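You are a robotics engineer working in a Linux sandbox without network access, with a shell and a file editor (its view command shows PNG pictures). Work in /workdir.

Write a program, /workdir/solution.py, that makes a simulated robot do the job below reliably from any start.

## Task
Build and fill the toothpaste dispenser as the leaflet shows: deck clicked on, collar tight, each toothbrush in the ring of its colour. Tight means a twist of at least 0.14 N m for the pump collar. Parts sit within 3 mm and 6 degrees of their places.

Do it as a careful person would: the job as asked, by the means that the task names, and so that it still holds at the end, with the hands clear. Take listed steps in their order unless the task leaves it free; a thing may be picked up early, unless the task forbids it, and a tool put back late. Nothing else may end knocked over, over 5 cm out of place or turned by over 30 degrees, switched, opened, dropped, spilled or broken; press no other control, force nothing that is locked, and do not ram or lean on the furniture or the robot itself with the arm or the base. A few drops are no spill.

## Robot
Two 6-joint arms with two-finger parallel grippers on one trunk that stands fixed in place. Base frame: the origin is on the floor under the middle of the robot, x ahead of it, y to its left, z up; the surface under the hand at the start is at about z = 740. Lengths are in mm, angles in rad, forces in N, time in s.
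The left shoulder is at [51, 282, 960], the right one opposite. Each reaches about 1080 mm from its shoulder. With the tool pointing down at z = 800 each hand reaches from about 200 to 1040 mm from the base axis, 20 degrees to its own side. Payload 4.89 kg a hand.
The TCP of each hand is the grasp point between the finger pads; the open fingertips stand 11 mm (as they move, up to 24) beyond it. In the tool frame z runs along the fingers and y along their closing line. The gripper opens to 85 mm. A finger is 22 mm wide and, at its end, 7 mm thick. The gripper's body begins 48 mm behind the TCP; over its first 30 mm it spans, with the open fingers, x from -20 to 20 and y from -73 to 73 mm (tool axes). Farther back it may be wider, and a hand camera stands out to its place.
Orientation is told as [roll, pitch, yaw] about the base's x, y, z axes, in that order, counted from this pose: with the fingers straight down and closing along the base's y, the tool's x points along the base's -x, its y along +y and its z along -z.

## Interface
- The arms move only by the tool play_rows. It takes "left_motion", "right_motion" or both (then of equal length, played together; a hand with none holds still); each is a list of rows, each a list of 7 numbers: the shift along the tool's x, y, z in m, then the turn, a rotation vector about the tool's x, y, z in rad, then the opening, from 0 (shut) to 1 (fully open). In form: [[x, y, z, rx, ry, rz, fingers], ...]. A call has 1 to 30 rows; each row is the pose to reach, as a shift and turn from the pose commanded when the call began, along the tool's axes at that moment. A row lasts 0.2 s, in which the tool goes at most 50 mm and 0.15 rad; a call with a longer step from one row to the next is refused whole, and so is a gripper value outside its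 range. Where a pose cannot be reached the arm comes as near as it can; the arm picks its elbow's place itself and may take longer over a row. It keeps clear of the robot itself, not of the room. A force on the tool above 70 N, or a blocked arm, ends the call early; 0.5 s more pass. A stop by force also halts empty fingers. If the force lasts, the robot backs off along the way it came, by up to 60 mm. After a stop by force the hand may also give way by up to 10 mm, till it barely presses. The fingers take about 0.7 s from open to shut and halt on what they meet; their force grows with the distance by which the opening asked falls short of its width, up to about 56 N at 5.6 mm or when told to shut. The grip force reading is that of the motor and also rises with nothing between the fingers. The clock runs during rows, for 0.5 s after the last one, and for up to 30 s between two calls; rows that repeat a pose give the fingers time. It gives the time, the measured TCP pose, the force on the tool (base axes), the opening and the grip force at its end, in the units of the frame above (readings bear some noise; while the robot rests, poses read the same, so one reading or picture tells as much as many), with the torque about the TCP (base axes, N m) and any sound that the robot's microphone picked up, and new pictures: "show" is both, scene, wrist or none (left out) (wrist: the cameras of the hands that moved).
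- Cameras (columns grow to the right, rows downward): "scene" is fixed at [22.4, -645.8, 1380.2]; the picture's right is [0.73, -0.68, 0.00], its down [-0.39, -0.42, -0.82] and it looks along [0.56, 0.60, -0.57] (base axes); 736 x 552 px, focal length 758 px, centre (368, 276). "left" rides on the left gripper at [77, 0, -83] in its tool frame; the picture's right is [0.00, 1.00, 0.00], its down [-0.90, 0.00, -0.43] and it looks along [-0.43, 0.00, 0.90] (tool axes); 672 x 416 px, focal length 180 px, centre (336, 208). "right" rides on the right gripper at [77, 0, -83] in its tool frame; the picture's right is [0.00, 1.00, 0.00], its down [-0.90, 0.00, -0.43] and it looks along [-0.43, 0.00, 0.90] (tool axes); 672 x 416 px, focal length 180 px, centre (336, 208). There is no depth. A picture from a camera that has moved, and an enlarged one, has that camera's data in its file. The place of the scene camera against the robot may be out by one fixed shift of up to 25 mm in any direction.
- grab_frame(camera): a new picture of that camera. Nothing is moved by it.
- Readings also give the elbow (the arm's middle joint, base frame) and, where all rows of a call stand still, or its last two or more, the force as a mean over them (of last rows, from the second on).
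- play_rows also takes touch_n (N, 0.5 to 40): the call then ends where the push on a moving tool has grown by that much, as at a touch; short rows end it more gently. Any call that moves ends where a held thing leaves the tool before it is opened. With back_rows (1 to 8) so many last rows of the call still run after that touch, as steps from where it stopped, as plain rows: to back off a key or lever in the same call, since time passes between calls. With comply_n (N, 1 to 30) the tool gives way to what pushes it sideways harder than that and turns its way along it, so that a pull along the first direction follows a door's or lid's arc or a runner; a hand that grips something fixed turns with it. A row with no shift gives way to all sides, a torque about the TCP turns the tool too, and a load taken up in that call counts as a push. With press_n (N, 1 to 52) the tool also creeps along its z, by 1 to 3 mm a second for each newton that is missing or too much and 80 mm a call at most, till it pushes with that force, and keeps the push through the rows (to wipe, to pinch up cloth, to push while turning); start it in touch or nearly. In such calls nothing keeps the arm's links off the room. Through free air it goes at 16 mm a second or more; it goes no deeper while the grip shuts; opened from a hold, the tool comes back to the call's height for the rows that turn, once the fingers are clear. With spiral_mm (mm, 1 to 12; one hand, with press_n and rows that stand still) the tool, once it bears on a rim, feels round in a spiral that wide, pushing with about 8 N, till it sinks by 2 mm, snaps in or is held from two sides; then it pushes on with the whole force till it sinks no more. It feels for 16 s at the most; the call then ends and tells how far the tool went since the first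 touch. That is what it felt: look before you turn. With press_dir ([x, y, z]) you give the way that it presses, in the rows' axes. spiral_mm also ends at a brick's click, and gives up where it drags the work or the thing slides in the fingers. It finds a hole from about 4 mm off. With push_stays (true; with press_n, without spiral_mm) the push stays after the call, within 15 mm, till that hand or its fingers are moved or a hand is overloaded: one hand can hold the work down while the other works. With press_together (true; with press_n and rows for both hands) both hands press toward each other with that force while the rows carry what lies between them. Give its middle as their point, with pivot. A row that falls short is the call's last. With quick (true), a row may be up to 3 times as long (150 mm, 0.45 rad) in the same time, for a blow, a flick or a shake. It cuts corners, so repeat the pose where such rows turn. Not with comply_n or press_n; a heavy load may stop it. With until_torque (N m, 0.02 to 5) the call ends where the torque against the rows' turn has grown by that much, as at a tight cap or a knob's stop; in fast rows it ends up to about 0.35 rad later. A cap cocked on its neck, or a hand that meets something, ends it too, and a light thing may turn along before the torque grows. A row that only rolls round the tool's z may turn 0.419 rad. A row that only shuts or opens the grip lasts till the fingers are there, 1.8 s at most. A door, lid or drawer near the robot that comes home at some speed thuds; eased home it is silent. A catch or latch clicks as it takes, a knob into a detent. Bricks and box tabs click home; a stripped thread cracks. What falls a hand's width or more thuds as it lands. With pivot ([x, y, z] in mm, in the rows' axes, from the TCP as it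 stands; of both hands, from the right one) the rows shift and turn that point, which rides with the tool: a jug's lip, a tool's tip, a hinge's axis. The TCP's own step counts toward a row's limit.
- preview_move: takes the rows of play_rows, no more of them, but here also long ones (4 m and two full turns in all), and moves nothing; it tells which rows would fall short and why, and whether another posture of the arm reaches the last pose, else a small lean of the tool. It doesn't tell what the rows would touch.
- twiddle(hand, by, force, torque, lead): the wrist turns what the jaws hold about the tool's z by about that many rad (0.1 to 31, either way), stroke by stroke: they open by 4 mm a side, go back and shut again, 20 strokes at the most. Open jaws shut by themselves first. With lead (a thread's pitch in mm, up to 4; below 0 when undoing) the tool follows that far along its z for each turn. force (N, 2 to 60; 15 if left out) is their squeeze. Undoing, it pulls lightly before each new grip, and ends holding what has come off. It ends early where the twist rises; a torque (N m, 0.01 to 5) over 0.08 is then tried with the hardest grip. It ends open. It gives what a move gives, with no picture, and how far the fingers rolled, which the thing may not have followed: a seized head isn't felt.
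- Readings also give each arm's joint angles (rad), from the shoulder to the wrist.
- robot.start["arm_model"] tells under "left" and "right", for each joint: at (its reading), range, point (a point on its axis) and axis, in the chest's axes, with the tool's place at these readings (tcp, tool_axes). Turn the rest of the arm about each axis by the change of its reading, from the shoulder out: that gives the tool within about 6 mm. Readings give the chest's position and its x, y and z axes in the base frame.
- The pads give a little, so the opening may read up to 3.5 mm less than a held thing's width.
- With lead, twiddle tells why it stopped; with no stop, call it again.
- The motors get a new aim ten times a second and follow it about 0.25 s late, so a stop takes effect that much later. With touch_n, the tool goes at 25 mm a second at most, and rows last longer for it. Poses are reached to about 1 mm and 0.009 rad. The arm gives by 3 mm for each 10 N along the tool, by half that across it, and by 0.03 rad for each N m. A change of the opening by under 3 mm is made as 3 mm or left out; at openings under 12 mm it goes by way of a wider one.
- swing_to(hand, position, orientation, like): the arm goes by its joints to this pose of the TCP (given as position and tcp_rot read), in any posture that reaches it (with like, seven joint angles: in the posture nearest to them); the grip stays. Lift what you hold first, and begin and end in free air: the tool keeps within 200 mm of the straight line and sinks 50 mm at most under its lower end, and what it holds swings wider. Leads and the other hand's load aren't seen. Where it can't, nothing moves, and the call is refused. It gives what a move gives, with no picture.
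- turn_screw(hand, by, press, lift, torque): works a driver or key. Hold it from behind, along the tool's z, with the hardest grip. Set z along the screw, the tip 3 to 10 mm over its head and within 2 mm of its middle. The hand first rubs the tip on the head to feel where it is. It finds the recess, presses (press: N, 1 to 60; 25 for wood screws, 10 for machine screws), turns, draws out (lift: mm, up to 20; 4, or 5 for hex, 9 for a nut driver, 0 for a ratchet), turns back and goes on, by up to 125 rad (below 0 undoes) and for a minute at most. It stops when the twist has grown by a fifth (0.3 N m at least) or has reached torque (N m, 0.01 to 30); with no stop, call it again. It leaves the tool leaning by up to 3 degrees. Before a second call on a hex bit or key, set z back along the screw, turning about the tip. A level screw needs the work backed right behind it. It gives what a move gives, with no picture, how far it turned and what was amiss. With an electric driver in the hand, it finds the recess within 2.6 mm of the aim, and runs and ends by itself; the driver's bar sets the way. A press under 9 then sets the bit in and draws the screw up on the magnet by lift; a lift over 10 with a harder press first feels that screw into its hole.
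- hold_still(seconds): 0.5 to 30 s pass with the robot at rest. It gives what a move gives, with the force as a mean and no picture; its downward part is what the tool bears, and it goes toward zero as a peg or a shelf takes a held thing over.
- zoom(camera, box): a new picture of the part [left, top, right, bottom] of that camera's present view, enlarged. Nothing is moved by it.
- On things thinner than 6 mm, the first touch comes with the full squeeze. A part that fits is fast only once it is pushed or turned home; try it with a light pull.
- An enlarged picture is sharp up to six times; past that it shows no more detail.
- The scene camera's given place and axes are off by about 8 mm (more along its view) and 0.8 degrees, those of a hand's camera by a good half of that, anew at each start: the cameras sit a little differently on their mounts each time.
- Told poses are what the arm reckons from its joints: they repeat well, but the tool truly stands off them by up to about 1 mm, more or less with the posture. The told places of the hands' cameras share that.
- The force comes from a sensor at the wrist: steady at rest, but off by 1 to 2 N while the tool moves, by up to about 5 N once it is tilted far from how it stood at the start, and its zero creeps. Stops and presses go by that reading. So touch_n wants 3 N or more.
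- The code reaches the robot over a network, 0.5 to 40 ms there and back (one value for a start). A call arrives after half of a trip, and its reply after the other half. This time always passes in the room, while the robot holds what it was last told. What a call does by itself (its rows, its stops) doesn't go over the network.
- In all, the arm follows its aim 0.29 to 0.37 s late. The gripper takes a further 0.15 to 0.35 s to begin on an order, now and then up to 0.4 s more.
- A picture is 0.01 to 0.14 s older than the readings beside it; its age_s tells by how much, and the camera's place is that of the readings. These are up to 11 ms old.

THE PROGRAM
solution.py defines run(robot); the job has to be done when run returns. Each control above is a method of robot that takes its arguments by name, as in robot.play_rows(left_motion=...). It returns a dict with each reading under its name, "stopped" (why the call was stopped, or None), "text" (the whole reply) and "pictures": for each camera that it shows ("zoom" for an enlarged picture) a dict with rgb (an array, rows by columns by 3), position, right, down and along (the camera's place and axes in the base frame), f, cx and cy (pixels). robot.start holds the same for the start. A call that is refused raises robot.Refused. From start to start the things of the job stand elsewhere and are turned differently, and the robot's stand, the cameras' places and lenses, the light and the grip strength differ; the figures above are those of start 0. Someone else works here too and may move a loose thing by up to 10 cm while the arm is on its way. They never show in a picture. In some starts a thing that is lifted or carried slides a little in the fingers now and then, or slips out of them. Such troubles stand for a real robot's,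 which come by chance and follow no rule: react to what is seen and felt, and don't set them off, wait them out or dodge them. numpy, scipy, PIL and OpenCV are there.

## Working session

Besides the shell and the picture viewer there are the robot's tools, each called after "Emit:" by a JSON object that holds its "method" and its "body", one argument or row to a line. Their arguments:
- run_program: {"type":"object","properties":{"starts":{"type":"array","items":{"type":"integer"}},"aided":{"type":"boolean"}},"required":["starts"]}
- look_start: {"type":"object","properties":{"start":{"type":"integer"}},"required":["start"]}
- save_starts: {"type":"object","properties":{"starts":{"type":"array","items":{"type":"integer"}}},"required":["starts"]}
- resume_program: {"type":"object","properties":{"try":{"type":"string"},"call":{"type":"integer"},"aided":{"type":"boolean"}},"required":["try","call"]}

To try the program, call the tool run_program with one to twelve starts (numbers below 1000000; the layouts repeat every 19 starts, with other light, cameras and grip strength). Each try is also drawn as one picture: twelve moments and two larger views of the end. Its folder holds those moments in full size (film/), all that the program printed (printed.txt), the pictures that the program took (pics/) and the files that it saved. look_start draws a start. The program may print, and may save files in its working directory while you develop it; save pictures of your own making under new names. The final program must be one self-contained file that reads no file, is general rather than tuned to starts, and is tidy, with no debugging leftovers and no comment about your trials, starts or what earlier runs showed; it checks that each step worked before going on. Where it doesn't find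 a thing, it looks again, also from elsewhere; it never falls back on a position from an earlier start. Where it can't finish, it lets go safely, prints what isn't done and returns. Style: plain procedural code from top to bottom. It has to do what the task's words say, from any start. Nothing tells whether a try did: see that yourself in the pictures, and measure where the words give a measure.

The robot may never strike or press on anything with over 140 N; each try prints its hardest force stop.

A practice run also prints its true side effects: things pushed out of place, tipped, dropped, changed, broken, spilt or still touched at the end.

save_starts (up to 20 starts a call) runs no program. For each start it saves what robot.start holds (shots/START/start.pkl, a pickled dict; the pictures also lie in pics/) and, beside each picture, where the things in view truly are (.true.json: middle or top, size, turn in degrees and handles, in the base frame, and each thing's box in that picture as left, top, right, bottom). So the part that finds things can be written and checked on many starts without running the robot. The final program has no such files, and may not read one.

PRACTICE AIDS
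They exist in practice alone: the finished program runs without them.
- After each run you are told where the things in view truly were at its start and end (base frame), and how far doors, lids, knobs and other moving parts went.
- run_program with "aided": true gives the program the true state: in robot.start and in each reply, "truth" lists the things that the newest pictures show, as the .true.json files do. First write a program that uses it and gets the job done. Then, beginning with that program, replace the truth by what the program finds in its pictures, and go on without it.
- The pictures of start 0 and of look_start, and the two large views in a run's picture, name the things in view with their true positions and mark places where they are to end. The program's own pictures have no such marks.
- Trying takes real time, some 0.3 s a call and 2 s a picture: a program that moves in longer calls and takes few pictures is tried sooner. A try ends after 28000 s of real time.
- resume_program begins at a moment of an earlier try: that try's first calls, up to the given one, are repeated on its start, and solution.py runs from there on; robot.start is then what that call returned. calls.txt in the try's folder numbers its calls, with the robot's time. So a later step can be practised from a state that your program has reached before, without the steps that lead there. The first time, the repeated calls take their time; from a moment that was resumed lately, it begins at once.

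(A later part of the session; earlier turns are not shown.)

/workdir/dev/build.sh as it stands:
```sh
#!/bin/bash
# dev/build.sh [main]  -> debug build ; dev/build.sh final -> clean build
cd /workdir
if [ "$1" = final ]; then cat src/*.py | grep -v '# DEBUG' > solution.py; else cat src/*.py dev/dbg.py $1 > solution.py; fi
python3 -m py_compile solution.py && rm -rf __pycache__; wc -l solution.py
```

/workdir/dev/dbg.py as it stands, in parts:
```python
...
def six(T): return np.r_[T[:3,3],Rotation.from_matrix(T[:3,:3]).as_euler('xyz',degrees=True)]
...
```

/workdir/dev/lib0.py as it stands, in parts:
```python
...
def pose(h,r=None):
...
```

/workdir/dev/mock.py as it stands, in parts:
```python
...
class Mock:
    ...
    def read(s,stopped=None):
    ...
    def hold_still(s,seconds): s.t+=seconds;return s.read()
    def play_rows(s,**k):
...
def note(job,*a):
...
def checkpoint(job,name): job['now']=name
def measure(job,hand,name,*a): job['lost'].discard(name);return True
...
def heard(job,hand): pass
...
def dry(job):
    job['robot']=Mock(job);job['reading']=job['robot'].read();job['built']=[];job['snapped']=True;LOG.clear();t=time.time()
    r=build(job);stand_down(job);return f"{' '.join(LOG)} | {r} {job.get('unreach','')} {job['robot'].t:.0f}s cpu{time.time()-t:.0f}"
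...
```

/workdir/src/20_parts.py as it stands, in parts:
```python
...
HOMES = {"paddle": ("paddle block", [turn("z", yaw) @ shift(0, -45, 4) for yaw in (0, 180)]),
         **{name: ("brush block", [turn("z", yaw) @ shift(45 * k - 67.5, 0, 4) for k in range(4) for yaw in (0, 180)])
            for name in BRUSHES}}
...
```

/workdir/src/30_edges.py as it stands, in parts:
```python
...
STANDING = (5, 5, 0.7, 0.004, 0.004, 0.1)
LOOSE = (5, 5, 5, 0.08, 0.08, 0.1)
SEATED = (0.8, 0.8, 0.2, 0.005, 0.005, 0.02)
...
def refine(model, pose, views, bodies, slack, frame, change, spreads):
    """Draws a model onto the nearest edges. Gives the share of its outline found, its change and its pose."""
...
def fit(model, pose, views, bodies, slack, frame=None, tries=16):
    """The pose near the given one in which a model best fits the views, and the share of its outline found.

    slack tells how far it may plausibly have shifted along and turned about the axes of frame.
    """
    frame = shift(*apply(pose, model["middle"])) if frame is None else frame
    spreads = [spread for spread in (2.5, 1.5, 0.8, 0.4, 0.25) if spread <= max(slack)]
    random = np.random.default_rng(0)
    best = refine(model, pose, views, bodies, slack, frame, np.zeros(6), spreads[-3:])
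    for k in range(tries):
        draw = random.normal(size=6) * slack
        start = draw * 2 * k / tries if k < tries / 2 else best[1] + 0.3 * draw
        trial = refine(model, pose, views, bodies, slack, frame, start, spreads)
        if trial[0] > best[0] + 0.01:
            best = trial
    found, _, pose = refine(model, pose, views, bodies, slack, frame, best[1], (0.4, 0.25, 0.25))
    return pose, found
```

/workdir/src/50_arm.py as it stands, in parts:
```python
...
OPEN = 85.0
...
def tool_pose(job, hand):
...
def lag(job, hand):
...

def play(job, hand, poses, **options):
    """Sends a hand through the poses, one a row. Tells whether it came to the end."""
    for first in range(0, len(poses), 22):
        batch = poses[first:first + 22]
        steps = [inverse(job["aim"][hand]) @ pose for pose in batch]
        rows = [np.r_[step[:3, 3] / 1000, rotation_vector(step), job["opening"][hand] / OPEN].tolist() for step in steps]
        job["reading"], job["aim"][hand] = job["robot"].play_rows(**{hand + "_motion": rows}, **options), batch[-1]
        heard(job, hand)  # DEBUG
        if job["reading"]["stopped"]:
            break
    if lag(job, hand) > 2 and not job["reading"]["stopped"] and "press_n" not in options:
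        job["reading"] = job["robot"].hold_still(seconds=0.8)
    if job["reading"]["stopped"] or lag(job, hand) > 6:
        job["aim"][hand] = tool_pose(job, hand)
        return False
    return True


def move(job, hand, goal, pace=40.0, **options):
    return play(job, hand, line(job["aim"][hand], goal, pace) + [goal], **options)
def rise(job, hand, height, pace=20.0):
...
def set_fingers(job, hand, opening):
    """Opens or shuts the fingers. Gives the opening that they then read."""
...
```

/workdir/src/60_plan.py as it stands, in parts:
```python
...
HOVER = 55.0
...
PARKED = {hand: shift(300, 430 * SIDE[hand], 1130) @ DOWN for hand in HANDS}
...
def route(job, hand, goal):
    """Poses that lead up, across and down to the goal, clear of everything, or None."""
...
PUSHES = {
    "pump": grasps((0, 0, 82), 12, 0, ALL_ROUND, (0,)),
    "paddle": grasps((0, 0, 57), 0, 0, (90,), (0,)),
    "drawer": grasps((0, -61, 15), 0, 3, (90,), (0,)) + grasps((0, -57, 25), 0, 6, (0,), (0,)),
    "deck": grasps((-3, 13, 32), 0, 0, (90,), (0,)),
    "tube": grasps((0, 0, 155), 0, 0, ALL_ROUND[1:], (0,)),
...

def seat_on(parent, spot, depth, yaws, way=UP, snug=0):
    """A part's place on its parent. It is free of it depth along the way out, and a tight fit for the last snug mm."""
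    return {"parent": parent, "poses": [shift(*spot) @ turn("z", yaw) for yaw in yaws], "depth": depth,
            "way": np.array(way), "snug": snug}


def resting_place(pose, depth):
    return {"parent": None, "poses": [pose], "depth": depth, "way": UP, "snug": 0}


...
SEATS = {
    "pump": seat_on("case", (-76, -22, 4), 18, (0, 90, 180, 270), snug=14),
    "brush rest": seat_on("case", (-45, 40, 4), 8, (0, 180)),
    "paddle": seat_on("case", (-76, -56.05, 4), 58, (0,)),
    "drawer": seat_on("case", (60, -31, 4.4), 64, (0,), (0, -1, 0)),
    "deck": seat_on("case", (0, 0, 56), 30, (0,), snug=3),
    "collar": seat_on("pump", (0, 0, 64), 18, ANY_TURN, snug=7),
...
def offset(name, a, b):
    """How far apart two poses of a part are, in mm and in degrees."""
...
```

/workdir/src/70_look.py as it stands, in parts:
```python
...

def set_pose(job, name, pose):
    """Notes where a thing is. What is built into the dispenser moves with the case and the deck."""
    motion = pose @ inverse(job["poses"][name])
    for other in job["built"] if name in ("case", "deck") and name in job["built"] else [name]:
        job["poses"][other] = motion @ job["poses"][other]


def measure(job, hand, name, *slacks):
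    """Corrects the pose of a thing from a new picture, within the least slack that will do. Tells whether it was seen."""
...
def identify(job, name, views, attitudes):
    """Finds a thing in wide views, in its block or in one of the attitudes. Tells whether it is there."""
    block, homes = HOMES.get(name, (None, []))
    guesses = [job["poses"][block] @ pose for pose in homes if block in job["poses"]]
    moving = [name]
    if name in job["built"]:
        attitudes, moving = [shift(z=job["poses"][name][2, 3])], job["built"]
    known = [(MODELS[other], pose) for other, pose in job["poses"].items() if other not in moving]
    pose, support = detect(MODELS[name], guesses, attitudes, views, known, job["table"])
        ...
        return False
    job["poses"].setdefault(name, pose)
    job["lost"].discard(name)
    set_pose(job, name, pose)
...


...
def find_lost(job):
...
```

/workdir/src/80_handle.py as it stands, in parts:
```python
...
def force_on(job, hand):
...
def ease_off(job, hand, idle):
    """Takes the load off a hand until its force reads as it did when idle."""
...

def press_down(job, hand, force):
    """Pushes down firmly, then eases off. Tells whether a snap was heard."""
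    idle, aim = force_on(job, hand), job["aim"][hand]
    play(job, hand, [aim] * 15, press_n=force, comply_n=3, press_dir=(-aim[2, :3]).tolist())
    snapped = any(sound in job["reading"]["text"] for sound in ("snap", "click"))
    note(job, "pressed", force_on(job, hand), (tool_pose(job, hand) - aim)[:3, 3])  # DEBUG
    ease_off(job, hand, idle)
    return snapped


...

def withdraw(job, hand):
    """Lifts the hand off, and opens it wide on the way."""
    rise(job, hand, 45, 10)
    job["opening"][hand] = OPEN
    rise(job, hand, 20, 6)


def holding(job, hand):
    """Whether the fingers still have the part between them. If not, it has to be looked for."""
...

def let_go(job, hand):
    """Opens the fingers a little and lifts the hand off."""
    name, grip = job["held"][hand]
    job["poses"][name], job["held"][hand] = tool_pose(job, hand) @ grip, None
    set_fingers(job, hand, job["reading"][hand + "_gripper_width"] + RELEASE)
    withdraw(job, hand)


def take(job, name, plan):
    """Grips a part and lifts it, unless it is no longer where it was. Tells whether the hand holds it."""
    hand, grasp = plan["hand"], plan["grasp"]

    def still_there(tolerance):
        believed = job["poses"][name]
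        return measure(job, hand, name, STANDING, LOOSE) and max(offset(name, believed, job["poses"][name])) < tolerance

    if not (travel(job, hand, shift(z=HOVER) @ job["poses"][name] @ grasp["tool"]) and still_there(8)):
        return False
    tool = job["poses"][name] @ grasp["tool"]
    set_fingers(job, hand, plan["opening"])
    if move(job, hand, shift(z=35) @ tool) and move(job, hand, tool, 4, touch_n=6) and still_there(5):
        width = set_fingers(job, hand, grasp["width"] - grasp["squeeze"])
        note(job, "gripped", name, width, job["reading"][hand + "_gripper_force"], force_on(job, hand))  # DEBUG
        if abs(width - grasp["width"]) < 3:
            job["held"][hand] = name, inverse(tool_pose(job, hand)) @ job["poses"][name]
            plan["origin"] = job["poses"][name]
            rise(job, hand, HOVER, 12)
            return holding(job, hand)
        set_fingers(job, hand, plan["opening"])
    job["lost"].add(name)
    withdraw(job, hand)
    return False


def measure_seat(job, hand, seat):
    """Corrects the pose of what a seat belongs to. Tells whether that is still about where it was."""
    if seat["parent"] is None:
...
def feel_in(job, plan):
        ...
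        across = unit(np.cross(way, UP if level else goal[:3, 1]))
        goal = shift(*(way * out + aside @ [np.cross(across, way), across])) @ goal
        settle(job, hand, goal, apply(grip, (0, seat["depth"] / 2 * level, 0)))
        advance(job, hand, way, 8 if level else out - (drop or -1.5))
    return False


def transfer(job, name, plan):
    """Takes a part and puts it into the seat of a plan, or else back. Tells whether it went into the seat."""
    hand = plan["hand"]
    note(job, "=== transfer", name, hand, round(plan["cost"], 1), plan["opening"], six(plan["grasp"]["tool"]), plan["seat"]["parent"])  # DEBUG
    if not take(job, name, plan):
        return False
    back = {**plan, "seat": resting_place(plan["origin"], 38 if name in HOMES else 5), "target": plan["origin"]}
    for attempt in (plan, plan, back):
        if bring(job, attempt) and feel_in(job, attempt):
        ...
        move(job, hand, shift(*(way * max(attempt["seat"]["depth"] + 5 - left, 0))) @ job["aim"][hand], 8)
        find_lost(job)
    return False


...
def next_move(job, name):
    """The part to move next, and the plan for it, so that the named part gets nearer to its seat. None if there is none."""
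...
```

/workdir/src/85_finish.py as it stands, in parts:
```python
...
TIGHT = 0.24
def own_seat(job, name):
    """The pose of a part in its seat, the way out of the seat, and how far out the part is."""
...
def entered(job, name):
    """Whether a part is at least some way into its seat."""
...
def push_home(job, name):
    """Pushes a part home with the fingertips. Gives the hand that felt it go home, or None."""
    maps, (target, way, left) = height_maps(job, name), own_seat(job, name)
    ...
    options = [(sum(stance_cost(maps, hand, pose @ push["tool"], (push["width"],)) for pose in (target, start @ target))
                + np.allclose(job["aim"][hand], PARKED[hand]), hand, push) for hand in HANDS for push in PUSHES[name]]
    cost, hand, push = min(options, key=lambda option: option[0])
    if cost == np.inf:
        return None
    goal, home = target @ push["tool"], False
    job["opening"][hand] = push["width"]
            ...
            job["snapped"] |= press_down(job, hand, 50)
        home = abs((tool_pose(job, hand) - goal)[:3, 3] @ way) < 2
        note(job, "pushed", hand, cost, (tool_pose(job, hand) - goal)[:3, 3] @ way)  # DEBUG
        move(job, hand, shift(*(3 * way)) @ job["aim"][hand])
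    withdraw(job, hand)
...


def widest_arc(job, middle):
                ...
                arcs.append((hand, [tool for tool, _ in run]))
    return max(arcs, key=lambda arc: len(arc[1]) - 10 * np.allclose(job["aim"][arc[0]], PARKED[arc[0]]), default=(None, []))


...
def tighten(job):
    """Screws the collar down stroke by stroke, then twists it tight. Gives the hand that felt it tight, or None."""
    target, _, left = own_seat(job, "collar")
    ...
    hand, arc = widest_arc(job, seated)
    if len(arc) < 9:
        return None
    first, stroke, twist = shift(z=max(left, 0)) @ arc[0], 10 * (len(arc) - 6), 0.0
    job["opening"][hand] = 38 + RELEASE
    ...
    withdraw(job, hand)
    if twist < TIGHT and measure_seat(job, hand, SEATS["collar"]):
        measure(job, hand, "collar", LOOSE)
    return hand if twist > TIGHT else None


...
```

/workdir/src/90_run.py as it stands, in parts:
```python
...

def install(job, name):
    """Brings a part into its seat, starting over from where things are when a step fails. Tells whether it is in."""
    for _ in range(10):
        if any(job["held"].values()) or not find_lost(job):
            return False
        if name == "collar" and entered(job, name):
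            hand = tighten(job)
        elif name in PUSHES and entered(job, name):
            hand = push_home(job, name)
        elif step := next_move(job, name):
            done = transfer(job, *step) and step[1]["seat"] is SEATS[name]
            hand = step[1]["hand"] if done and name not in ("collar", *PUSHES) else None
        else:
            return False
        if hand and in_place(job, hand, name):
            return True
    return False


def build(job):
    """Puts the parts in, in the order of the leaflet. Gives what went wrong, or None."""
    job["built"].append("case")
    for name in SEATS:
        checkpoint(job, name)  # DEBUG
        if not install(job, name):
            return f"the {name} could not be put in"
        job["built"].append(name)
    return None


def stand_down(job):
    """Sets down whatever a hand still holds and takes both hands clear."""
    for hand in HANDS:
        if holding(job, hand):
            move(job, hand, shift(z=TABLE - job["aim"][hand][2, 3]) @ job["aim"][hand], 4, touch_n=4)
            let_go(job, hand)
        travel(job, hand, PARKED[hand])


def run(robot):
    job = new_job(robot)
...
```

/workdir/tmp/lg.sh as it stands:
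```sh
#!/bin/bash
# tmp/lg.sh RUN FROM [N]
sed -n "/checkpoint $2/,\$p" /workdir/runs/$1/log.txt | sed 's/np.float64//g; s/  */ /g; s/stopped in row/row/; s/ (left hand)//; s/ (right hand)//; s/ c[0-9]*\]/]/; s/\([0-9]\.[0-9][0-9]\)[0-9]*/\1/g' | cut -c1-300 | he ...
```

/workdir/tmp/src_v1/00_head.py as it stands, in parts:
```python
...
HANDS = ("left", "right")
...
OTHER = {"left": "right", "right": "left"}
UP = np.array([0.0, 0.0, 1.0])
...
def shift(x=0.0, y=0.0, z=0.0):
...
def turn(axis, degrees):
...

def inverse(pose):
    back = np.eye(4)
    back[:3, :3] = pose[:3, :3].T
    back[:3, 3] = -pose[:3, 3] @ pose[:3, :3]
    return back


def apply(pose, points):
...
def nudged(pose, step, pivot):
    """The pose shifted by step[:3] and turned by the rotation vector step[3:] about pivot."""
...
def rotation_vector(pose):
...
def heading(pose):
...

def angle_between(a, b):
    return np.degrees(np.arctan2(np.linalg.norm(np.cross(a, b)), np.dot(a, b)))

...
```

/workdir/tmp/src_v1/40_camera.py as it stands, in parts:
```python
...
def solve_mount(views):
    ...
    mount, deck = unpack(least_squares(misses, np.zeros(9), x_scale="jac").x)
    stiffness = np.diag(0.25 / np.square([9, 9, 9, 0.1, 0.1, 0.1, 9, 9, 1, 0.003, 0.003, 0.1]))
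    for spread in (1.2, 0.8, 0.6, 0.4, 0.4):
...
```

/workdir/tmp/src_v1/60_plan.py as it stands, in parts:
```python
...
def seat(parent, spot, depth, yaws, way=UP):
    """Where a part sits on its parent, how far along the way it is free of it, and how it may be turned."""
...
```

```bash
cd /workdir && cat > tmp/ed.py <<'E'
import re,sys
def sub(f,a,b,n=1):
    p='/workdir/src/'+f;s=open(p).read()
    assert s.count(a)>=1,(f,a)
    assert n!=1 or s.count(a)==1,(f,a,s.count(a))
    open(p,'w').write(s.replace(a,b))
def fn(f,name,new):
    """replace a top-level function"""
    p='/workdir/src/'+f;s=open(p).read()
    m=re.search(r'^def '+name+r'\(.*?(?=^\S|\Z)',s,re.S|re.M);assert m,name
    tail=m.group(0)[len(m.group(0).rstrip('\n')):]
    open(p,'w').write(s[:m.start()]+(new.strip('\n')+tail if new.strip() else '')+s[m.end():])
E
cat > tmp/e.py <<'E'
from ed import *
fn('00_head.py','inverse','''
def inverse(pose):
    return np.linalg.inv(pose)
''')
sub('00_head.py','''def angle_between''','''def ground_plan(pose):
    """The place and heading of a pose, without its height and tilt."""
    return shift(*pose[:2, 3]) @ turn("z", heading(pose))


def angle_between''')
sub('30_edges.py','''    found, _, pose = refine(model, pose, views, bodies, slack, frame, best[1], (0.4, 0.25, 0.25))
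    return pose, found''','''    found, change, _ = refine(model, pose, views, bodies, slack, frame, best[1], (0.4, 0.25, 0.25))
    if slack is STANDING:
        change[2:5] = 0
    return frame @ nudged(inverse(frame) @ pose, change, np.zeros(3)), found''')
sub('40_camera.py','9, 9, 1, 0.003, 0.003, 0.1]','9, 9, 0.001, 0.003, 0.003, 0.1]')
fn('50_arm.py','play','''
def play(job, hand, poses, **options):
    """Sends a hand through the poses, one a row. Tells whether it came to the end."""
    for first in range(0, len(poses), 22):
        batch = poses[first:first + 22]
        steps = [inverse(job["aim"][hand]) @ pose for pose in batch]
        rows = [np.r_[step[:3, 3] / 1000, rotation_vector(step), job["opening"][hand] / OPEN].tolist() for step in steps]
        job["reading"], job["aim"][hand] = job["robot"].play_rows(**{hand + "_motion": rows}, **options), batch[-1]
        heard(job, hand)  # DEBUG
        if job["reading"]["stopped"]:
            job["aim"][hand] = tool_pose(job, hand)
            return False
    if lag(job, hand) > 2:
        job["reading"] = job["robot"].hold_still(seconds=0.8)
    if (short := lag(job, hand)) > 2:
        note(job, "   lag", hand, (tool_pose(job, hand) - job["aim"][hand])[:3, 3])  # DEBUG
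        job["aim"][hand] = tool_pose(job, hand)
    return short < 12
''')
fn('60_plan.py','travel','''
def parked(job, hand):
    return np.linalg.norm((job["aim"][hand] - PARKED[hand])[:3, 3]) < 15


def travel(job, hand, goal):
    """Parks the other arm and brings this one to the goal. Tells whether it got there."""
    other = OTHER[hand]
    if goal is None or not (goal is PARKED[hand] or parked(job, other) or travel(job, other, PARKED[other])):
        return False
    poses = route(job, hand, goal)
    if poses is None or not play(job, hand, poses + [goal] * 2):
        note(job, "   TRAVEL FAILED", hand, poses is None, six(goal))  # DEBUG
        return False
    return job["aim"][hand] is goal or move(job, hand, goal, 10)
''')
fn('70_look.py','set_pose','''
def set_pose(job, name, pose):
    """Notes where a thing is. What is built into the dispenser moves with the case and the deck."""
    if name in ("case", "deck") and name in job["built"]:
        motion = ground_plan(pose) @ inverse(ground_plan(job["poses"][name]))
        job["poses"].update({other: motion @ job["poses"][other] for other in job["built"]})
    job["poses"][name] = pose
''')
sub('70_look.py','''    moving = [name]
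    if name in job["built"]:
''','''    moving = [name]
    if name in ("case", "deck") and name in job["built"]:
''')
sub('70_look.py','''    job["poses"].setdefault(name, pose)
''','')
sub('85_finish.py','np.allclose(job["aim"][hand], PARKED[hand])','parked(job, hand)')
sub('85_finish.py','np.allclose(job["aim"][arc[0]], PARKED[arc[0]])','parked(job, arc[0])')
E
cd tmp && python3 e.py; cd ..; grep -n "snapped" src/*.py; tmp/lg.sh 021_start7 pump 75 | grep -v "fit#"
```

```text
src/80_handle.py:28:    snapped = any(sound in job["reading"]["text"] for sound in ("snap", "click"))
src/80_handle.py:31:    return snapped
src/80_handle.py:159:                job["snapped"] |= press_down(job, hand, 35)
src/85_finish.py:36:            job["snapped"] |= press_down(job, hand, 50)
src/90_run.py:6:    job = {"robot": robot, "reading": robot.start, "poses": {}, "built": [], "lost": set(), "snapped": False,
[111s] ## checkpoint pump t 111.2
[111s] === transfer pump left 0.5 54 [ -0. 0. 63.68 180. 0. 180. ] case
[153s] gripped pump 31.9 59.6 [ 0.9 -0.4 -0.2]
[162s] insert pump [-0. 0.] left 33.6 off [-3.46 0.57 33.6 ]
[169s] > row 8: touch
[169s] insert pump [ 0. -0.] left 14.35 off [ 0.14 -0.43 14.35]
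[185s] > row 7: touch
[189s] pressed [-2.8 1.7 49.3] [ 1.1 -1. -13.3]
[194s] pushed left 0.02 -1.46
[198s] placed pump 0.76 0.52
[198s] ## checkpoint brush rest t 198.5
[198s] === transfer brush rest left 1.3 28 [ -0. -0. 56.6 -180. 0. -90. ] case
[213s] gripped brush rest 5.9 58.4 [-0.2 0. 0.1]
[221s] insert brush rest [-0. 0.] left 23.68 off [-0.33 -0.08 23.68]
[231s] > row 10: touch
[231s] insert brush rest [ 0. -0.] left -0.01 off [ 0.01 -0.11 -0.01]
[238s] placed brush rest 0.30 0.38
[238s] ## checkpoint paddle t 237.9
[238s] === transfer paddle left 0.0 74 [ -0. -0. 65.85 -180. 0. -90. ] case
[251s] gripped paddle 51.9 59.9 [0.6 0.2 0.4]
[258s] insert paddle [-0. 0.] left 75.48 off [-0.46 -0.15 75.48]
[270s] insert paddle [ 0. -0.] left 17.27 off [-0.12 0.55 17.27]
[285s] pushed left 1.52 -0.41
[289s] placed paddle 0.24 0.06
[289s] ## checkpoint drawer t 289.3
[289s] === transfer deck left 0.3 28 [ -3. 13. 44.1 180. 0. 180. ] None
[306s] gripped deck 5.9 58.1 [0.4 0.1 0. ]
[317s] insert deck [-0. 0.] left 14.73 off [-0.09 0.85 14.73]
[324s] > row 8: touch
[324s] insert deck [ 0. -0.] left 1.62 off [-0.03 -0.1 1.62]
[331s] === transfer drawer right 3.1 36 [ -0. -48. 31.63 180. 0. 90. ] case
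[357s] gripped drawer 14.1 59.9 [-0.5 -0.1 0.1]
[372s] insert drawer [-0. 0.] left 67.07 off [-61.73 26.34 11.26]
[381s] > row 6: touch
[381s] insert drawer [ 0. -0.] left 65.26 off [-60.39 24.77 0.52]
```

```bash
cd /workdir && cat > tmp/e.py <<'E'
from ed import *
sub('60_plan.py','''def seat_on(parent, spot, depth, yaws, way=UP, snug=0):
    """A part's place on its parent. It is free of it depth along the way out, and a tight fit for the last snug mm."""
    return {"parent": parent, "poses": [shift(*spot) @ turn("z", yaw) for yaw in yaws], "depth": depth,
            "way": np.array(way), "snug": snug}
''','''def seat_on(parent, spot, depth, yaws, way=UP, snug=0, nose=(0, 0, 0)):
    """A part's place on its parent.

    The part is free depth along the way out, and a tight fit for the last snug mm. Its nose enters first.
    """
    return {"parent": parent, "poses": [shift(*spot) @ turn("z", yaw) for yaw in yaws], "depth": depth,
            "way": np.array(way), "snug": snug, "nose": nose}
''')
sub('60_plan.py','''    return {"parent": None, "poses": [pose], "depth": depth, "way": UP, "snug": 0}''','''    return {**seat_on(None, None, depth, ()), "poses": [pose]}''')
sub('60_plan.py','(60, -31, 4.4), 64, (0,), (0, -1, 0))','(60, -31, 4.3), 64, (0,), (0, -1, 0), nose=(0, 32, 15))')
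sub('60_plan.py','30, (0,), snug=3)','30, (0,), snug=3, nose=(-76, -22, 0))')
sub('80_handle.py','''        goal = shift(*(way * out + aside @ [np.cross(across, way), across])) @ goal
        settle(job, hand, goal, apply(grip, (0, seat["depth"] / 2 * level, 0)))
''','''        step = np.r_[way * out + aside @ [np.cross(across, way), across], 0.007 * aside[0] * UP]
        settle(job, hand, nudged(goal, step, apply(goal @ grip, seat["nose"])), apply(grip, seat["nose"]))
''')
fn('80_handle.py','take','''
def take(job, name, plan):
    """Grips a part and lifts it, unless it is no longer where it was. Tells whether the hand holds it."""
    hand, grasp = plan["hand"], plan["grasp"]

    def still_there(tolerance):
        believed = job["poses"][name]
        return measure(job, hand, name, STANDING, LOOSE) and max(offset(name, believed, job["poses"][name])) < tolerance

    if not (travel(job, hand, shift(z=HOVER) @ job["poses"][name] @ grasp["tool"]) and still_there(8)):
        return False
    tool = job["poses"][name] @ grasp["tool"]
    set_fingers(job, hand, plan["opening"])
    settle(job, hand, shift(z=35) @ tool, np.zeros(3), 0.7)
    if move(job, hand, shift(z=-35) @ job["aim"][hand], 4, touch_n=6) and still_there(5):
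        width = set_fingers(job, hand, grasp["width"] - grasp["squeeze"])
        note(job, "gripped", name, width, job["reading"][hand + "_gripper_force"], force_on(job, hand))  # DEBUG
        job["taken at"] = tool_pose(job, hand)
        if abs(width - grasp["width"]) < 3 and move(job, hand, shift(z=10) @ job["aim"][hand], 3, touch_n=7):
            job["held"][hand] = name, inverse(job["taken at"]) @ job["poses"][name]
            rise(job, hand, HOVER - 10, 12)
            return holding(job, hand)
        move(job, hand, job["taken at"], 3, touch_n=12)
        set_fingers(job, hand, plan["opening"])
    job["lost"].add(name)
    withdraw(job, hand)
    return False
''')
fn('50_arm.py','settle','''
def settle(job, hand, goal, spot, tolerance=0.25):
    """Goes to a pose and trims it until a spot that rides with the tool is where it should be."""
    move(job, hand, goal, 10)
    for extra in (0, 0, 0.05, 0.1, 0.15):
        tool = tool_pose(job, hand)
        miss = np.r_[apply(goal, spot) - apply(tool, spot), rotation_vector(goal @ inverse(tool))]
        if np.abs(miss * (1, 1, 1, 40, 40, 80)).max() < tolerance + extra or np.linalg.norm(miss) > 4:
            return
        play(job, hand, [nudged(job["aim"][hand], 0.7 * miss, apply(tool, spot))] * 2)
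''')
sub('80_handle.py','''    back = {**plan, "seat": resting_place(plan["origin"], 38 if name in HOMES else 5), "target": plan["origin"]}
''','''    origin = job["taken at"] @ job["held"][hand][1]
    back = {**plan, "seat": resting_place(origin, 38 if name in HOMES else 5), "target": origin}
''')
sub('80_handle.py','''    """Takes a part and puts it into the seat of a plan, or else back. Tells whether it went into the seat."""''','''    """Takes a part and puts it into the seat of a plan, or else back."""''')
sub('80_handle.py','''    if not take(job, name, plan):
        return False
''','''    if not take(job, name, plan):
        return
''')
sub('80_handle.py','''                job["snapped"] |= press_down(job, hand, 35)''','''                press_down(job, hand, 35)''')
sub('80_handle.py','''            let_go(job, hand)
            return attempt is plan
        if not holding(job, hand):
            return False
''','''            let_go(job, hand)
        if not holding(job, hand):
            return
''')
sub('80_handle.py','''        find_lost(job)
    return False
''','''        find_lost(job)
''')
fn('80_handle.py','press_down','''
def press_down(job, hand, force):
    """Pushes down firmly, then eases off."""
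    idle, aim = force_on(job, hand), job["aim"][hand]
    play(job, hand, [aim] * 15, press_n=force, comply_n=3, press_dir=(-aim[2, :3]).tolist())
    note(job, "pressed", force_on(job, hand), (tool_pose(job, hand) - aim)[:3, 3])  # DEBUG
    ease_off(job, hand, idle)
''')
sub('50_arm.py','''        heard(job, hand)  # DEBUG
''','''        heard(job, hand)  # DEBUG
        job["clicked"] |= any(sound in job["reading"]["text"] for sound in ("snap", "click"))
''')
sub('50_arm.py','''    if lag(job, hand) > 2:
        job["reading"]''','''    if lag(job, hand) > 2 and "press_n" not in options:
        job["reading"]''')
sub('85_finish.py','''            job["snapped"] |= press_down(job, hand, 50)''','''            press_down(job, hand, 50)''')
sub('85_finish.py','''Gives the hand that felt it go home, or None.''','''Tells whether they got there.''')
sub('85_finish.py','''    if cost == np.inf:
        return None
''','''    if cost == np.inf:
        return False
''')
sub('85_finish.py','''    withdraw(job, hand)
    if not home and measure_seat(job, hand, SEATS[name]):
        measure(job, hand, name, LOOSE)
    return hand if home else None
''','''    withdraw(job, hand)
    return home
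''')
sub('85_finish.py','''Gives the hand that felt it tight, or None.''','''Tells whether it felt tight.''')
sub('85_finish.py','''    if len(arc) < 9:
        return None
''','''    if len(arc) < 9:
        return False
''')
sub('85_finish.py','''    if twist < TIGHT and measure_seat(job, hand, SEATS["collar"]):
        measure(job, hand, "collar", LOOSE)
    return hand if twist > TIGHT else None
''','''    return twist > TIGHT
''')
fn('85_finish.py','in_place','''
def in_place(job, name):
    """Looks whether a part sits in its seat."""
    hand = min(HANDS, key=lambda hand: parked(job, hand))
    if not (measure_seat(job, hand, SEATS[name]) and measure(job, hand, name, SEATED, LOOSE)):
        return False
    distance, angle = offset(name, job["poses"][name], own_seat(job, name)[0])
    note(job, "placed", name, distance, angle)  # DEBUG
    return distance < 3 and angle < 5


def finish(job, name):
    """Brings a part that has entered its seat all the way home. Tells whether that was both felt and seen."""
    felt = tighten(job) if name == "collar" else name not in PUSHES or push_home(job, name)
    if felt:
        job["poses"][name] = own_seat(job, name)[0]
    return in_place(job, name) and felt
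''')
sub('90_run.py','"built": [], "lost": set(), "snapped": False','"built": set(), "lost": set(), "clicked": False')
fn('90_run.py','install','''
def install(job, name):
    """Brings a part into its seat, starting over from where things are when a step fails. Tells whether it is in."""
    failures = 0
    for _ in range(12):
        if any(job["held"].values()) or not find_lost(job):
            break
        if entered(job, name) and (failures < 2 or name in ("drawer", "collar")):
            job["built"].add(name)
            if finish(job, name):
                return True
            failures += 1
        else:
            job["built"].discard(name)
            if not (step := next_move(job, name)):
                break
            transfer(job, *step)
            failures = 0
    job["built"].discard(name)
    return False
''')
fn('90_run.py','build','''
def build(job):
    """Puts the parts in, in the order of the leaflet. Gives what went wrong, or None."""
    job["built"].add("case")
    for name in SEATS:
        checkpoint(job, name)  # DEBUG
        job["clicked"] = False
        if not install(job, name):
            return f"the {name} could not be put in"
        if name == "deck" and not job["clicked"]:
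            print("The deck is pressed fully down, but no click was heard.")
    return None
''')
fn('90_run.py','stand_down','''
def stand_down(job):
    """Sets whatever a hand still holds down where it was taken, and takes both hands clear."""
    for hand in HANDS:
        if holding(job, hand) and travel(job, hand, shift(z=HOVER) @ job["taken at"]):
            move(job, hand, job["taken at"], 4, touch_n=4)
            let_go(job, hand)
    for hand in HANDS:
        travel(job, hand, PARKED[hand])
''')
E
cd tmp && python3 e.py; cd ..; sed -i "s/job\['built'\]=\[\];job\['snapped'\]=True/job['built']=set();job['clicked']=True/" dev/mock.py; python3 dev/mock.py 2 7
```

```text
The deck is pressed fully down, but no click was heard.
2 pum:l0 Pl0 bru:l3 pad:l0 Pl2 dec*:r0 dra:r2 Pr0 dec:r0 Pr0 col:l1 S240 soa:r0 soa:r0 fir:r0 sec:r0 tub:l5 Pr1 red:r1 yel:r2 gre:r1 blu:r1 | None  721s cpu10
The deck is pressed fully down, but no click was heard.
7 pum:l0 Pl0 bru:l1 pad:l0 Pl2 dec*:l0 dra:r3 Pr0 dec:l0 Pl0 col:l1 S240 soa:r0 soa:r0 fir:r0 sec:r0 tub:l5 Pl0 red:r2 yel:r3 gre:r2 blu:r1 | None  710s cpu9
```

```bash
cd /workdir && cat > tmp/e.py <<'E'
from ed import *
sub('85_finish.py','''        home = abs((tool_pose(job, hand) - goal)[:3, 3] @ way) < 2
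        note(job, "pushed", hand, cost, (tool_pose(job, hand) - goal)[:3, 3] @ way)  # DEBUG
''','''        left = (tool_pose(job, hand) - goal)[:3, 3] @ way
        job["poses"][name], home = shift(*(way * left)) @ target, abs(left) < 2
        note(job, "pushed", hand, cost, left)  # DEBUG
''')
fn('85_finish.py','in_place','''
def in_place(job, name):
    """Looks whether a part sits in its seat."""
    hand = min(HANDS, key=lambda hand: parked(job, hand))
    job["poses"][name] = own_seat(job, name)[0]
    if not (measure_seat(job, hand, SEATS[name]) and measure(job, hand, name, SEATED, LOOSE)):
        return False
    target = own_seat(job, name)[0]
    distance, angle = offset(name, job["poses"][name], target)
    note(job, "placed", name, distance, angle)  # DEBUG
    if distance > 3 or angle > 5:
        return False
    job["poses"][name] = target
    return True
''')
fn('85_finish.py','finish','''
def finish(job, name):
    """Brings a part that has entered its seat all the way home. Tells whether that was felt and seen."""
    felt = tighten(job) if name == "collar" else name not in PUSHES or push_home(job, name)
    return felt and in_place(job, name)
''')
sub('85_finish.py','''    withdraw(job, hand)
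    return home
''','''    withdraw(job, hand)
    if not home:
        measure_seat(job, hand, SEATS[name])
    return home
''')
sub('85_finish.py','''    return twist > TIGHT
''','''    if twist < TIGHT and measure_seat(job, hand, SEATS["collar"]):
        measure(job, hand, "collar", LOOSE)
    return twist > TIGHT
''')
E
cd tmp && python3 e.py; cd ..; python3 dev/mock.py 2; dev/build.sh dev/none.py
```

```text
The deck is pressed fully down, but no click was heard.
2 pum:l0 Pl0 bru:l3 pad:l0 Pl2 dec*:r0 dra:r2 Pr0 dec:r0 Pr0 col:l1 S240 soa:r0 soa:r0 fir:r0 sec:r0 tub:l5 Pr1 red:r1 yel:r2 gre:r1 blu:r1 | None  721s cpu10
1674 solution.py
```

Emit:
{"method": "run_program", "body": {
  "starts": [1,2,3,4,7],
  "aided": true
}}

```text
start 1: the program ran to its end; ended at 1167 s after 657 calls; force stops 0; side effects: none; picture: runs/022_start1/film.png
truly, at the start (base frame, mm): dispenser case middle [678.0, -99.0, 771.0], turned -87.0 degrees; brush rest middle [657.0, 189.0, 767.0], turned 168.0 degrees; paste pump middle [496.0, 372.0, 781.0], turned 129.0 degrees; push paddle middle [567.0, 349.0, 772.0], turned -91.0 degrees; floss drawer middle [837.0, 244.0, 755.0], turned 159.0 degrees; mint toothpaste middle [496.0, 258.0, 753.0], turned -108.0 degrees; red toothbrush middle [717.0, -418.0, 837.0], turned -76.0 degrees; yellow toothbrush middle [696.0, -331.0, 837.0], turned -76.0 degrees; green toothbrush middle [728.0, -462.0, 837.0], turned -76.0 degrees; blue toothbrush middle [706.0, -375.0, 837.0], turned -76.0 degrees; small beaker middle [484.0, -341.0, 779.0], turned -179.0 degrees; small beaker middle [855.0, -331.0, 779.0], turned -43.0 degrees; soap holder middle [792.0, -183.0, 748.0], turned -86.0 degrees; amber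 soap middle [486.0, -191.0, 752.0], turned 178.0 degrees; top deck middle [503.0, -13.0, 756.0], turned -85.0 degrees; pump collar middle [636.0, 101.0, 748.0], turned -84.0 degrees
truly, at the end (base frame, mm): dispenser case middle [678.0, -100.0, 771.0], turned -87.0 degrees; brush rest middle [714.0, -53.0, 771.0], turned 93.0 degrees; paste pump middle [651.0, -25.0, 785.0], turned 1.0 degrees; push paddle middle [617.0, -28.0, 772.0], turned -87.0 degrees; floss drawer middle [641.0, -163.0, 759.0], turned -87.0 degrees; mint toothpaste middle [494.0, 306.0, 753.0], turned -105.0 degrees; red toothbrush middle [717.0, -418.0, 837.0], turned -76.0 degrees; yellow toothbrush middle [696.0, -331.0, 837.0], turned -76.0 degrees; green toothbrush middle [728.0, -462.0, 837.0], turned -76.0 degrees; blue toothbrush middle [706.0, -375.0, 837.0], turned -76.0 degrees; small beaker middle [651.0, -186.0, 847.0], turned -168.0 degrees; small beaker middle [713.0, -182.0, 847.0], turned -57.0 degrees; soap holder middle [649.0, -103.0, 816.0], turned -87.0 degrees; amber soap middle [650.0, -103.0, 824.0], turned -86.0 degrees; top deck middle [678.0, -100.0, 812.0], turned -87.0 degrees; pump collar middle [651.0, -25.0, 817.0], turned -75.0 degrees
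Stopped: the tube could not be put in. Not done: tube, red brush, yellow brush, green brush, blue brush.

start 2: the program ran to its end; ended at 1502 s after 814 calls; force stops 0; side effects: none; picture: runs/022_start2/film.png
truly, at the start (base frame, mm): dispenser case middle [777.0, -165.0, 771.0], turned -97.0 degrees; brush rest middle [984.0, 40.0, 767.0], turned 56.0 degrees; paste pump middle [632.0, 351.0, 781.0], turned 151.0 degrees; push paddle middle [709.0, 263.0, 772.0], turned -99.0 degrees; floss drawer middle [761.0, 18.0, 755.0], turned -93.0 degrees; mint toothpaste middle [651.0, 84.0, 753.0], turned -11.0 degrees; red toothbrush middle [814.0, -427.0, 837.0], turned -72.0 degrees; yellow toothbrush middle [786.0, -342.0, 837.0], turned -72.0 degrees; green toothbrush middle [828.0, -470.0, 837.0], turned -72.0 degrees; blue toothbrush middle [800.0, -385.0, 837.0], turned -72.0 degrees; small beaker middle [850.0, -596.0, 779.0], turned -15.0 degrees; small beaker middle [688.0, -471.0, 779.0], turned 66.0 degrees; soap holder middle [562.0, -434.0, 748.0], turned 17.0 degrees; amber soap middle [659.0, -387.0, 752.0], turned -26.0 degrees; top deck middle [606.0, -143.0, 756.0], turned -93.0 degrees; pump collar middle [554.0, 68.0, 748.0], turned -39.0 degrees
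truly, at the end (base frame, mm): dispenser case middle [776.0, -166.0, 771.0], turned -97.0 degrees; brush rest middle [821.0, -126.0, 771.0], turned 83.0 degrees; paste pump middle [763.0, -87.0, 785.0], turned 81.0 degrees; push paddle middle [729.0, -83.0, 772.0], turned -97.0 degrees; floss drawer middle [729.0, -220.0, 759.0], turned -97.0 degrees; mint toothpaste middle [653.0, 89.0, 753.0], turned 0.0 degrees; red toothbrush middle [814.0, -427.0, 837.0], turned -72.0 degrees; yellow toothbrush middle [786.0, -342.0, 837.0], turned -72.0 degrees; green toothbrush middle [828.0, -470.0, 837.0], turned -72.0 degrees; blue toothbrush middle [800.0, -385.0, 837.0], turned -72.0 degrees; small beaker middle [796.0, -253.0, 847.0], turned 1.0 degrees; small beaker middle [734.0, -245.0, 847.0], turned 105.0 degrees; soap holder middle [748.0, -164.0, 816.0], turned 83.0 degrees; amber soap middle [748.0, -163.0, 824.0], turned 83.0 degrees; top deck middle [776.0, -166.0, 812.0], turned -97.0 degrees; pump collar middle [763.0, -87.0, 817.0], turned -49.0 degrees
Stopped: the tube could not be put in. Not done: tube, red brush, yellow brush, green brush, blue brush.

start 3: the program ran to its end; ended at 1038 s after 568 calls; force stops 0; side effects: none; picture: runs/022_start3/film.png
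truly, at the start (base frame, mm): dispenser case middle [638.0, -153.0, 771.0], turned -103.0 degrees; brush rest middle [605.0, 45.0, 767.0], turned 21.0 degrees; paste pump middle [793.0, 148.0, 781.0], turned -79.0 degrees; push paddle middle [486.0, 281.0, 772.0], turned -112.0 degrees; floss drawer middle [448.0, 94.0, 755.0], turned -105.0 degrees; mint toothpaste middle [753.0, 236.0, 753.0], turned -126.0 degrees; red toothbrush middle [626.0, -488.0, 837.0], turned -88.0 degrees; yellow toothbrush middle [623.0, -398.0, 837.0], turned -88.0 degrees; green toothbrush middle [628.0, -533.0, 837.0], turned -88.0 degrees; blue toothbrush middle [625.0, -443.0, 837.0], turned -88.0 degrees; small beaker middle [424.0, -533.0, 779.0], turned 4.0 degrees; small beaker middle [528.0, -466.0, 779.0], turned 159.0 degrees; soap holder middle [426.0, -402.0, 748.0], turned 148.0 degrees; amber soap middle [490.0, -320.0, 752.0], turned -29.0 degrees; top deck middle [449.0, -107.0, 756.0], turned -88.0 degrees; pump collar middle [583.0, 116.0, 748.0], turned -90.0 degrees
truly, at the end (base frame, mm): dispenser case middle [637.0, -154.0, 771.0], turned -103.0 degrees; brush rest middle [685.0, -119.0, 771.0], turned 77.0 degrees; paste pump middle [632.0, -75.0, 785.0], turned 165.0 degrees; push paddle middle [599.0, -66.0, 772.0], turned -103.0 degrees; floss drawer middle [584.0, -203.0, 759.0], turned -103.0 degrees; mint toothpaste middle [753.0, 236.0, 753.0], turned -126.0 degrees; red toothbrush middle [626.0, -488.0, 837.0], turned -88.0 degrees; yellow toothbrush middle [623.0, -398.0, 837.0], turned -88.0 degrees; green toothbrush middle [628.0, -533.0, 837.0], turned -88.0 degrees; blue toothbrush middle [625.0, -443.0, 837.0], turned -88.0 degrees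; small beaker middle [424.0, -533.0, 779.0], turned 4.0 degrees; small beaker middle [528.0, -466.0, 779.0], turned 159.0 degrees; soap holder middle [609.0, -149.0, 816.0], turned 77.0 degrees; amber soap middle [609.0, -149.0, 824.0], turned -100.0 degrees; top deck middle [636.0, -154.0, 812.0], turned -103.0 degrees; pump collar middle [632.0, -75.0, 817.0], turned -89.0 degrees
Stopped: the soap could not be put in. Not done: soap, first beaker, second beaker, tube, red brush, yellow brush, green brush, blue brush.

start 4: the program ran to its end; ended at 1439 s after 811 calls; force stops 0; side effects: none; picture: runs/022_start4/film.png
truly, at the start (base frame, mm): dispenser case middle [610.0, -28.0, 771.0], turned -93.0 degrees; brush rest middle [445.0, 273.0, 767.0], turned -10.0 degrees; paste pump middle [769.0, -63.0, 781.0], turned -145.0 degrees; push paddle middle [512.0, 413.0, 772.0], turned -111.0 degrees; floss drawer middle [654.0, 176.0, 755.0], turned -137.0 degrees; mint toothpaste middle [529.0, 178.0, 753.0], turned 51.0 degrees; red toothbrush middle [622.0, -356.0, 837.0], turned -111.0 degrees; yellow toothbrush middle [653.0, -272.0, 837.0], turned -111.0 degrees; green toothbrush middle [606.0, -399.0, 837.0], turned -111.0 degrees; blue toothbrush middle [637.0, -314.0, 837.0], turned -111.0 degrees; small beaker middle [522.0, -338.0, 779.0], turned -162.0 degrees; small beaker middle [741.0, -364.0, 779.0], turned 99.0 degrees; soap holder middle [508.0, -243.0, 748.0], turned -13.0 degrees; amber soap middle [449.0, -367.0, 752.0], turned -93.0 degrees; top deck middle [458.0, -26.0, 756.0], turned -90.0 degrees; pump collar middle [689.0, 280.0, 748.0], turned 3.0 degrees
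truly, at the end (base frame, mm): dispenser case middle [609.0, -28.0, 771.0], turned -94.0 degrees; brush rest middle [651.0, 14.0, 771.0], turned -94.0 degrees; paste pump middle [592.0, 49.0, 785.0], turned -96.0 degrees; push paddle middle [558.0, 51.0, 772.0], turned -94.0 degrees; floss drawer middle [565.0, -86.0, 759.0], turned -94.0 degrees; mint toothpaste middle [521.0, 168.0, 753.0], turned 59.0 degrees; red toothbrush middle [622.0, -356.0, 837.0], turned -111.0 degrees; yellow toothbrush middle [653.0, -272.0, 837.0], turned -111.0 degrees; green toothbrush middle [606.0, -399.0, 837.0], turned -111.0 degrees; blue toothbrush middle [637.0, -314.0, 837.0], turned -111.0 degrees; small beaker middle [572.0, -110.0, 847.0], turned -152.0 degrees; small beaker middle [634.0, -115.0, 847.0], turned 93.0 degrees; soap holder middle [580.0, -28.0, 816.0], turned -94.0 degrees; amber soap middle [581.0, -27.0, 824.0], turned -94.0 degrees; top deck middle [609.0, -28.0, 812.0], turned -94.0 degrees; pump collar middle [592.0, 49.0, 817.0], turned -33.0 degrees
Stopped: the tube could not be put in. Not done: tube, red brush, yellow brush, green brush, blue brush.

start 7: the program ran to its end; ended at 1101 s after 600 calls; force stops 0; side effects: none; picture: runs/022_start7/film.png
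truly, at the start (base frame, mm): dispenser case middle [757.0, 11.0, 771.0], turned -112.0 degrees; brush rest middle [811.0, 406.0, 767.0], turned 144.0 degrees; paste pump middle [615.0, 252.0, 781.0], turned 48.0 degrees; push paddle middle [610.0, 425.0, 772.0], turned -90.0 degrees; floss drawer middle [512.0, 249.0, 755.0], turned -26.0 degrees; mint toothpaste middle [521.0, 490.0, 753.0], turned 172.0 degrees; red toothbrush middle [779.0, -265.0, 837.0], turned -81.0 degrees; yellow toothbrush middle [764.0, -176.0, 837.0], turned -81.0 degrees; green toothbrush middle [786.0, -309.0, 837.0], turned -81.0 degrees; blue toothbrush middle [772.0, -220.0, 837.0], turned -81.0 degrees; small beaker middle [917.0, -400.0, 779.0], turned 161.0 degrees; small beaker middle [920.0, -275.0, 779.0], turned 178.0 degrees; soap holder middle [563.0, -368.0, 748.0], turned -90.0 degrees; amber soap middle [569.0, -261.0, 752.0], turned -168.0 degrees; top deck middle [556.0, 39.0, 756.0], turned -87.0 degrees; pump collar middle [817.0, 231.0, 748.0], turned 152.0 degrees
truly, at the end (base frame, mm): dispenser case middle [759.0, 11.0, 771.0], turned -112.0 degrees; brush rest middle [813.0, 37.0, 771.0], turned 68.0 degrees; paste pump middle [768.0, 90.0, 785.0], turned 156.0 degrees; push paddle middle [736.0, 102.0, 772.0], turned -113.0 degrees; floss drawer middle [699.0, -29.0, 759.0], turned -112.0 degrees; mint toothpaste middle [476.0, 518.0, 753.0], turned 168.0 degrees; red toothbrush middle [779.0, -265.0, 837.0], turned -81.0 degrees; yellow toothbrush middle [764.0, -176.0, 837.0], turned -81.0 degrees; green toothbrush middle [786.0, -309.0, 837.0], turned -81.0 degrees; blue toothbrush middle [772.0, -220.0, 837.0], turned -81.0 degrees; small beaker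 middle [698.0, -55.0, 847.0], turned 171.0 degrees; small beaker middle [755.0, -79.0, 847.0], turned 163.0 degrees; soap holder middle [732.0, 20.0, 816.0], turned -112.0 degrees; amber soap middle [732.0, 22.0, 824.0], turned -112.0 degrees; top deck middle [759.0, 11.0, 812.0], turned -112.0 degrees; pump collar middle [768.0, 90.0, 817.0], turned 124.0 degrees
Stopped: the tube could not be put in. Not done: tube, red brush, yellow brush, green brush, blue brush.
```

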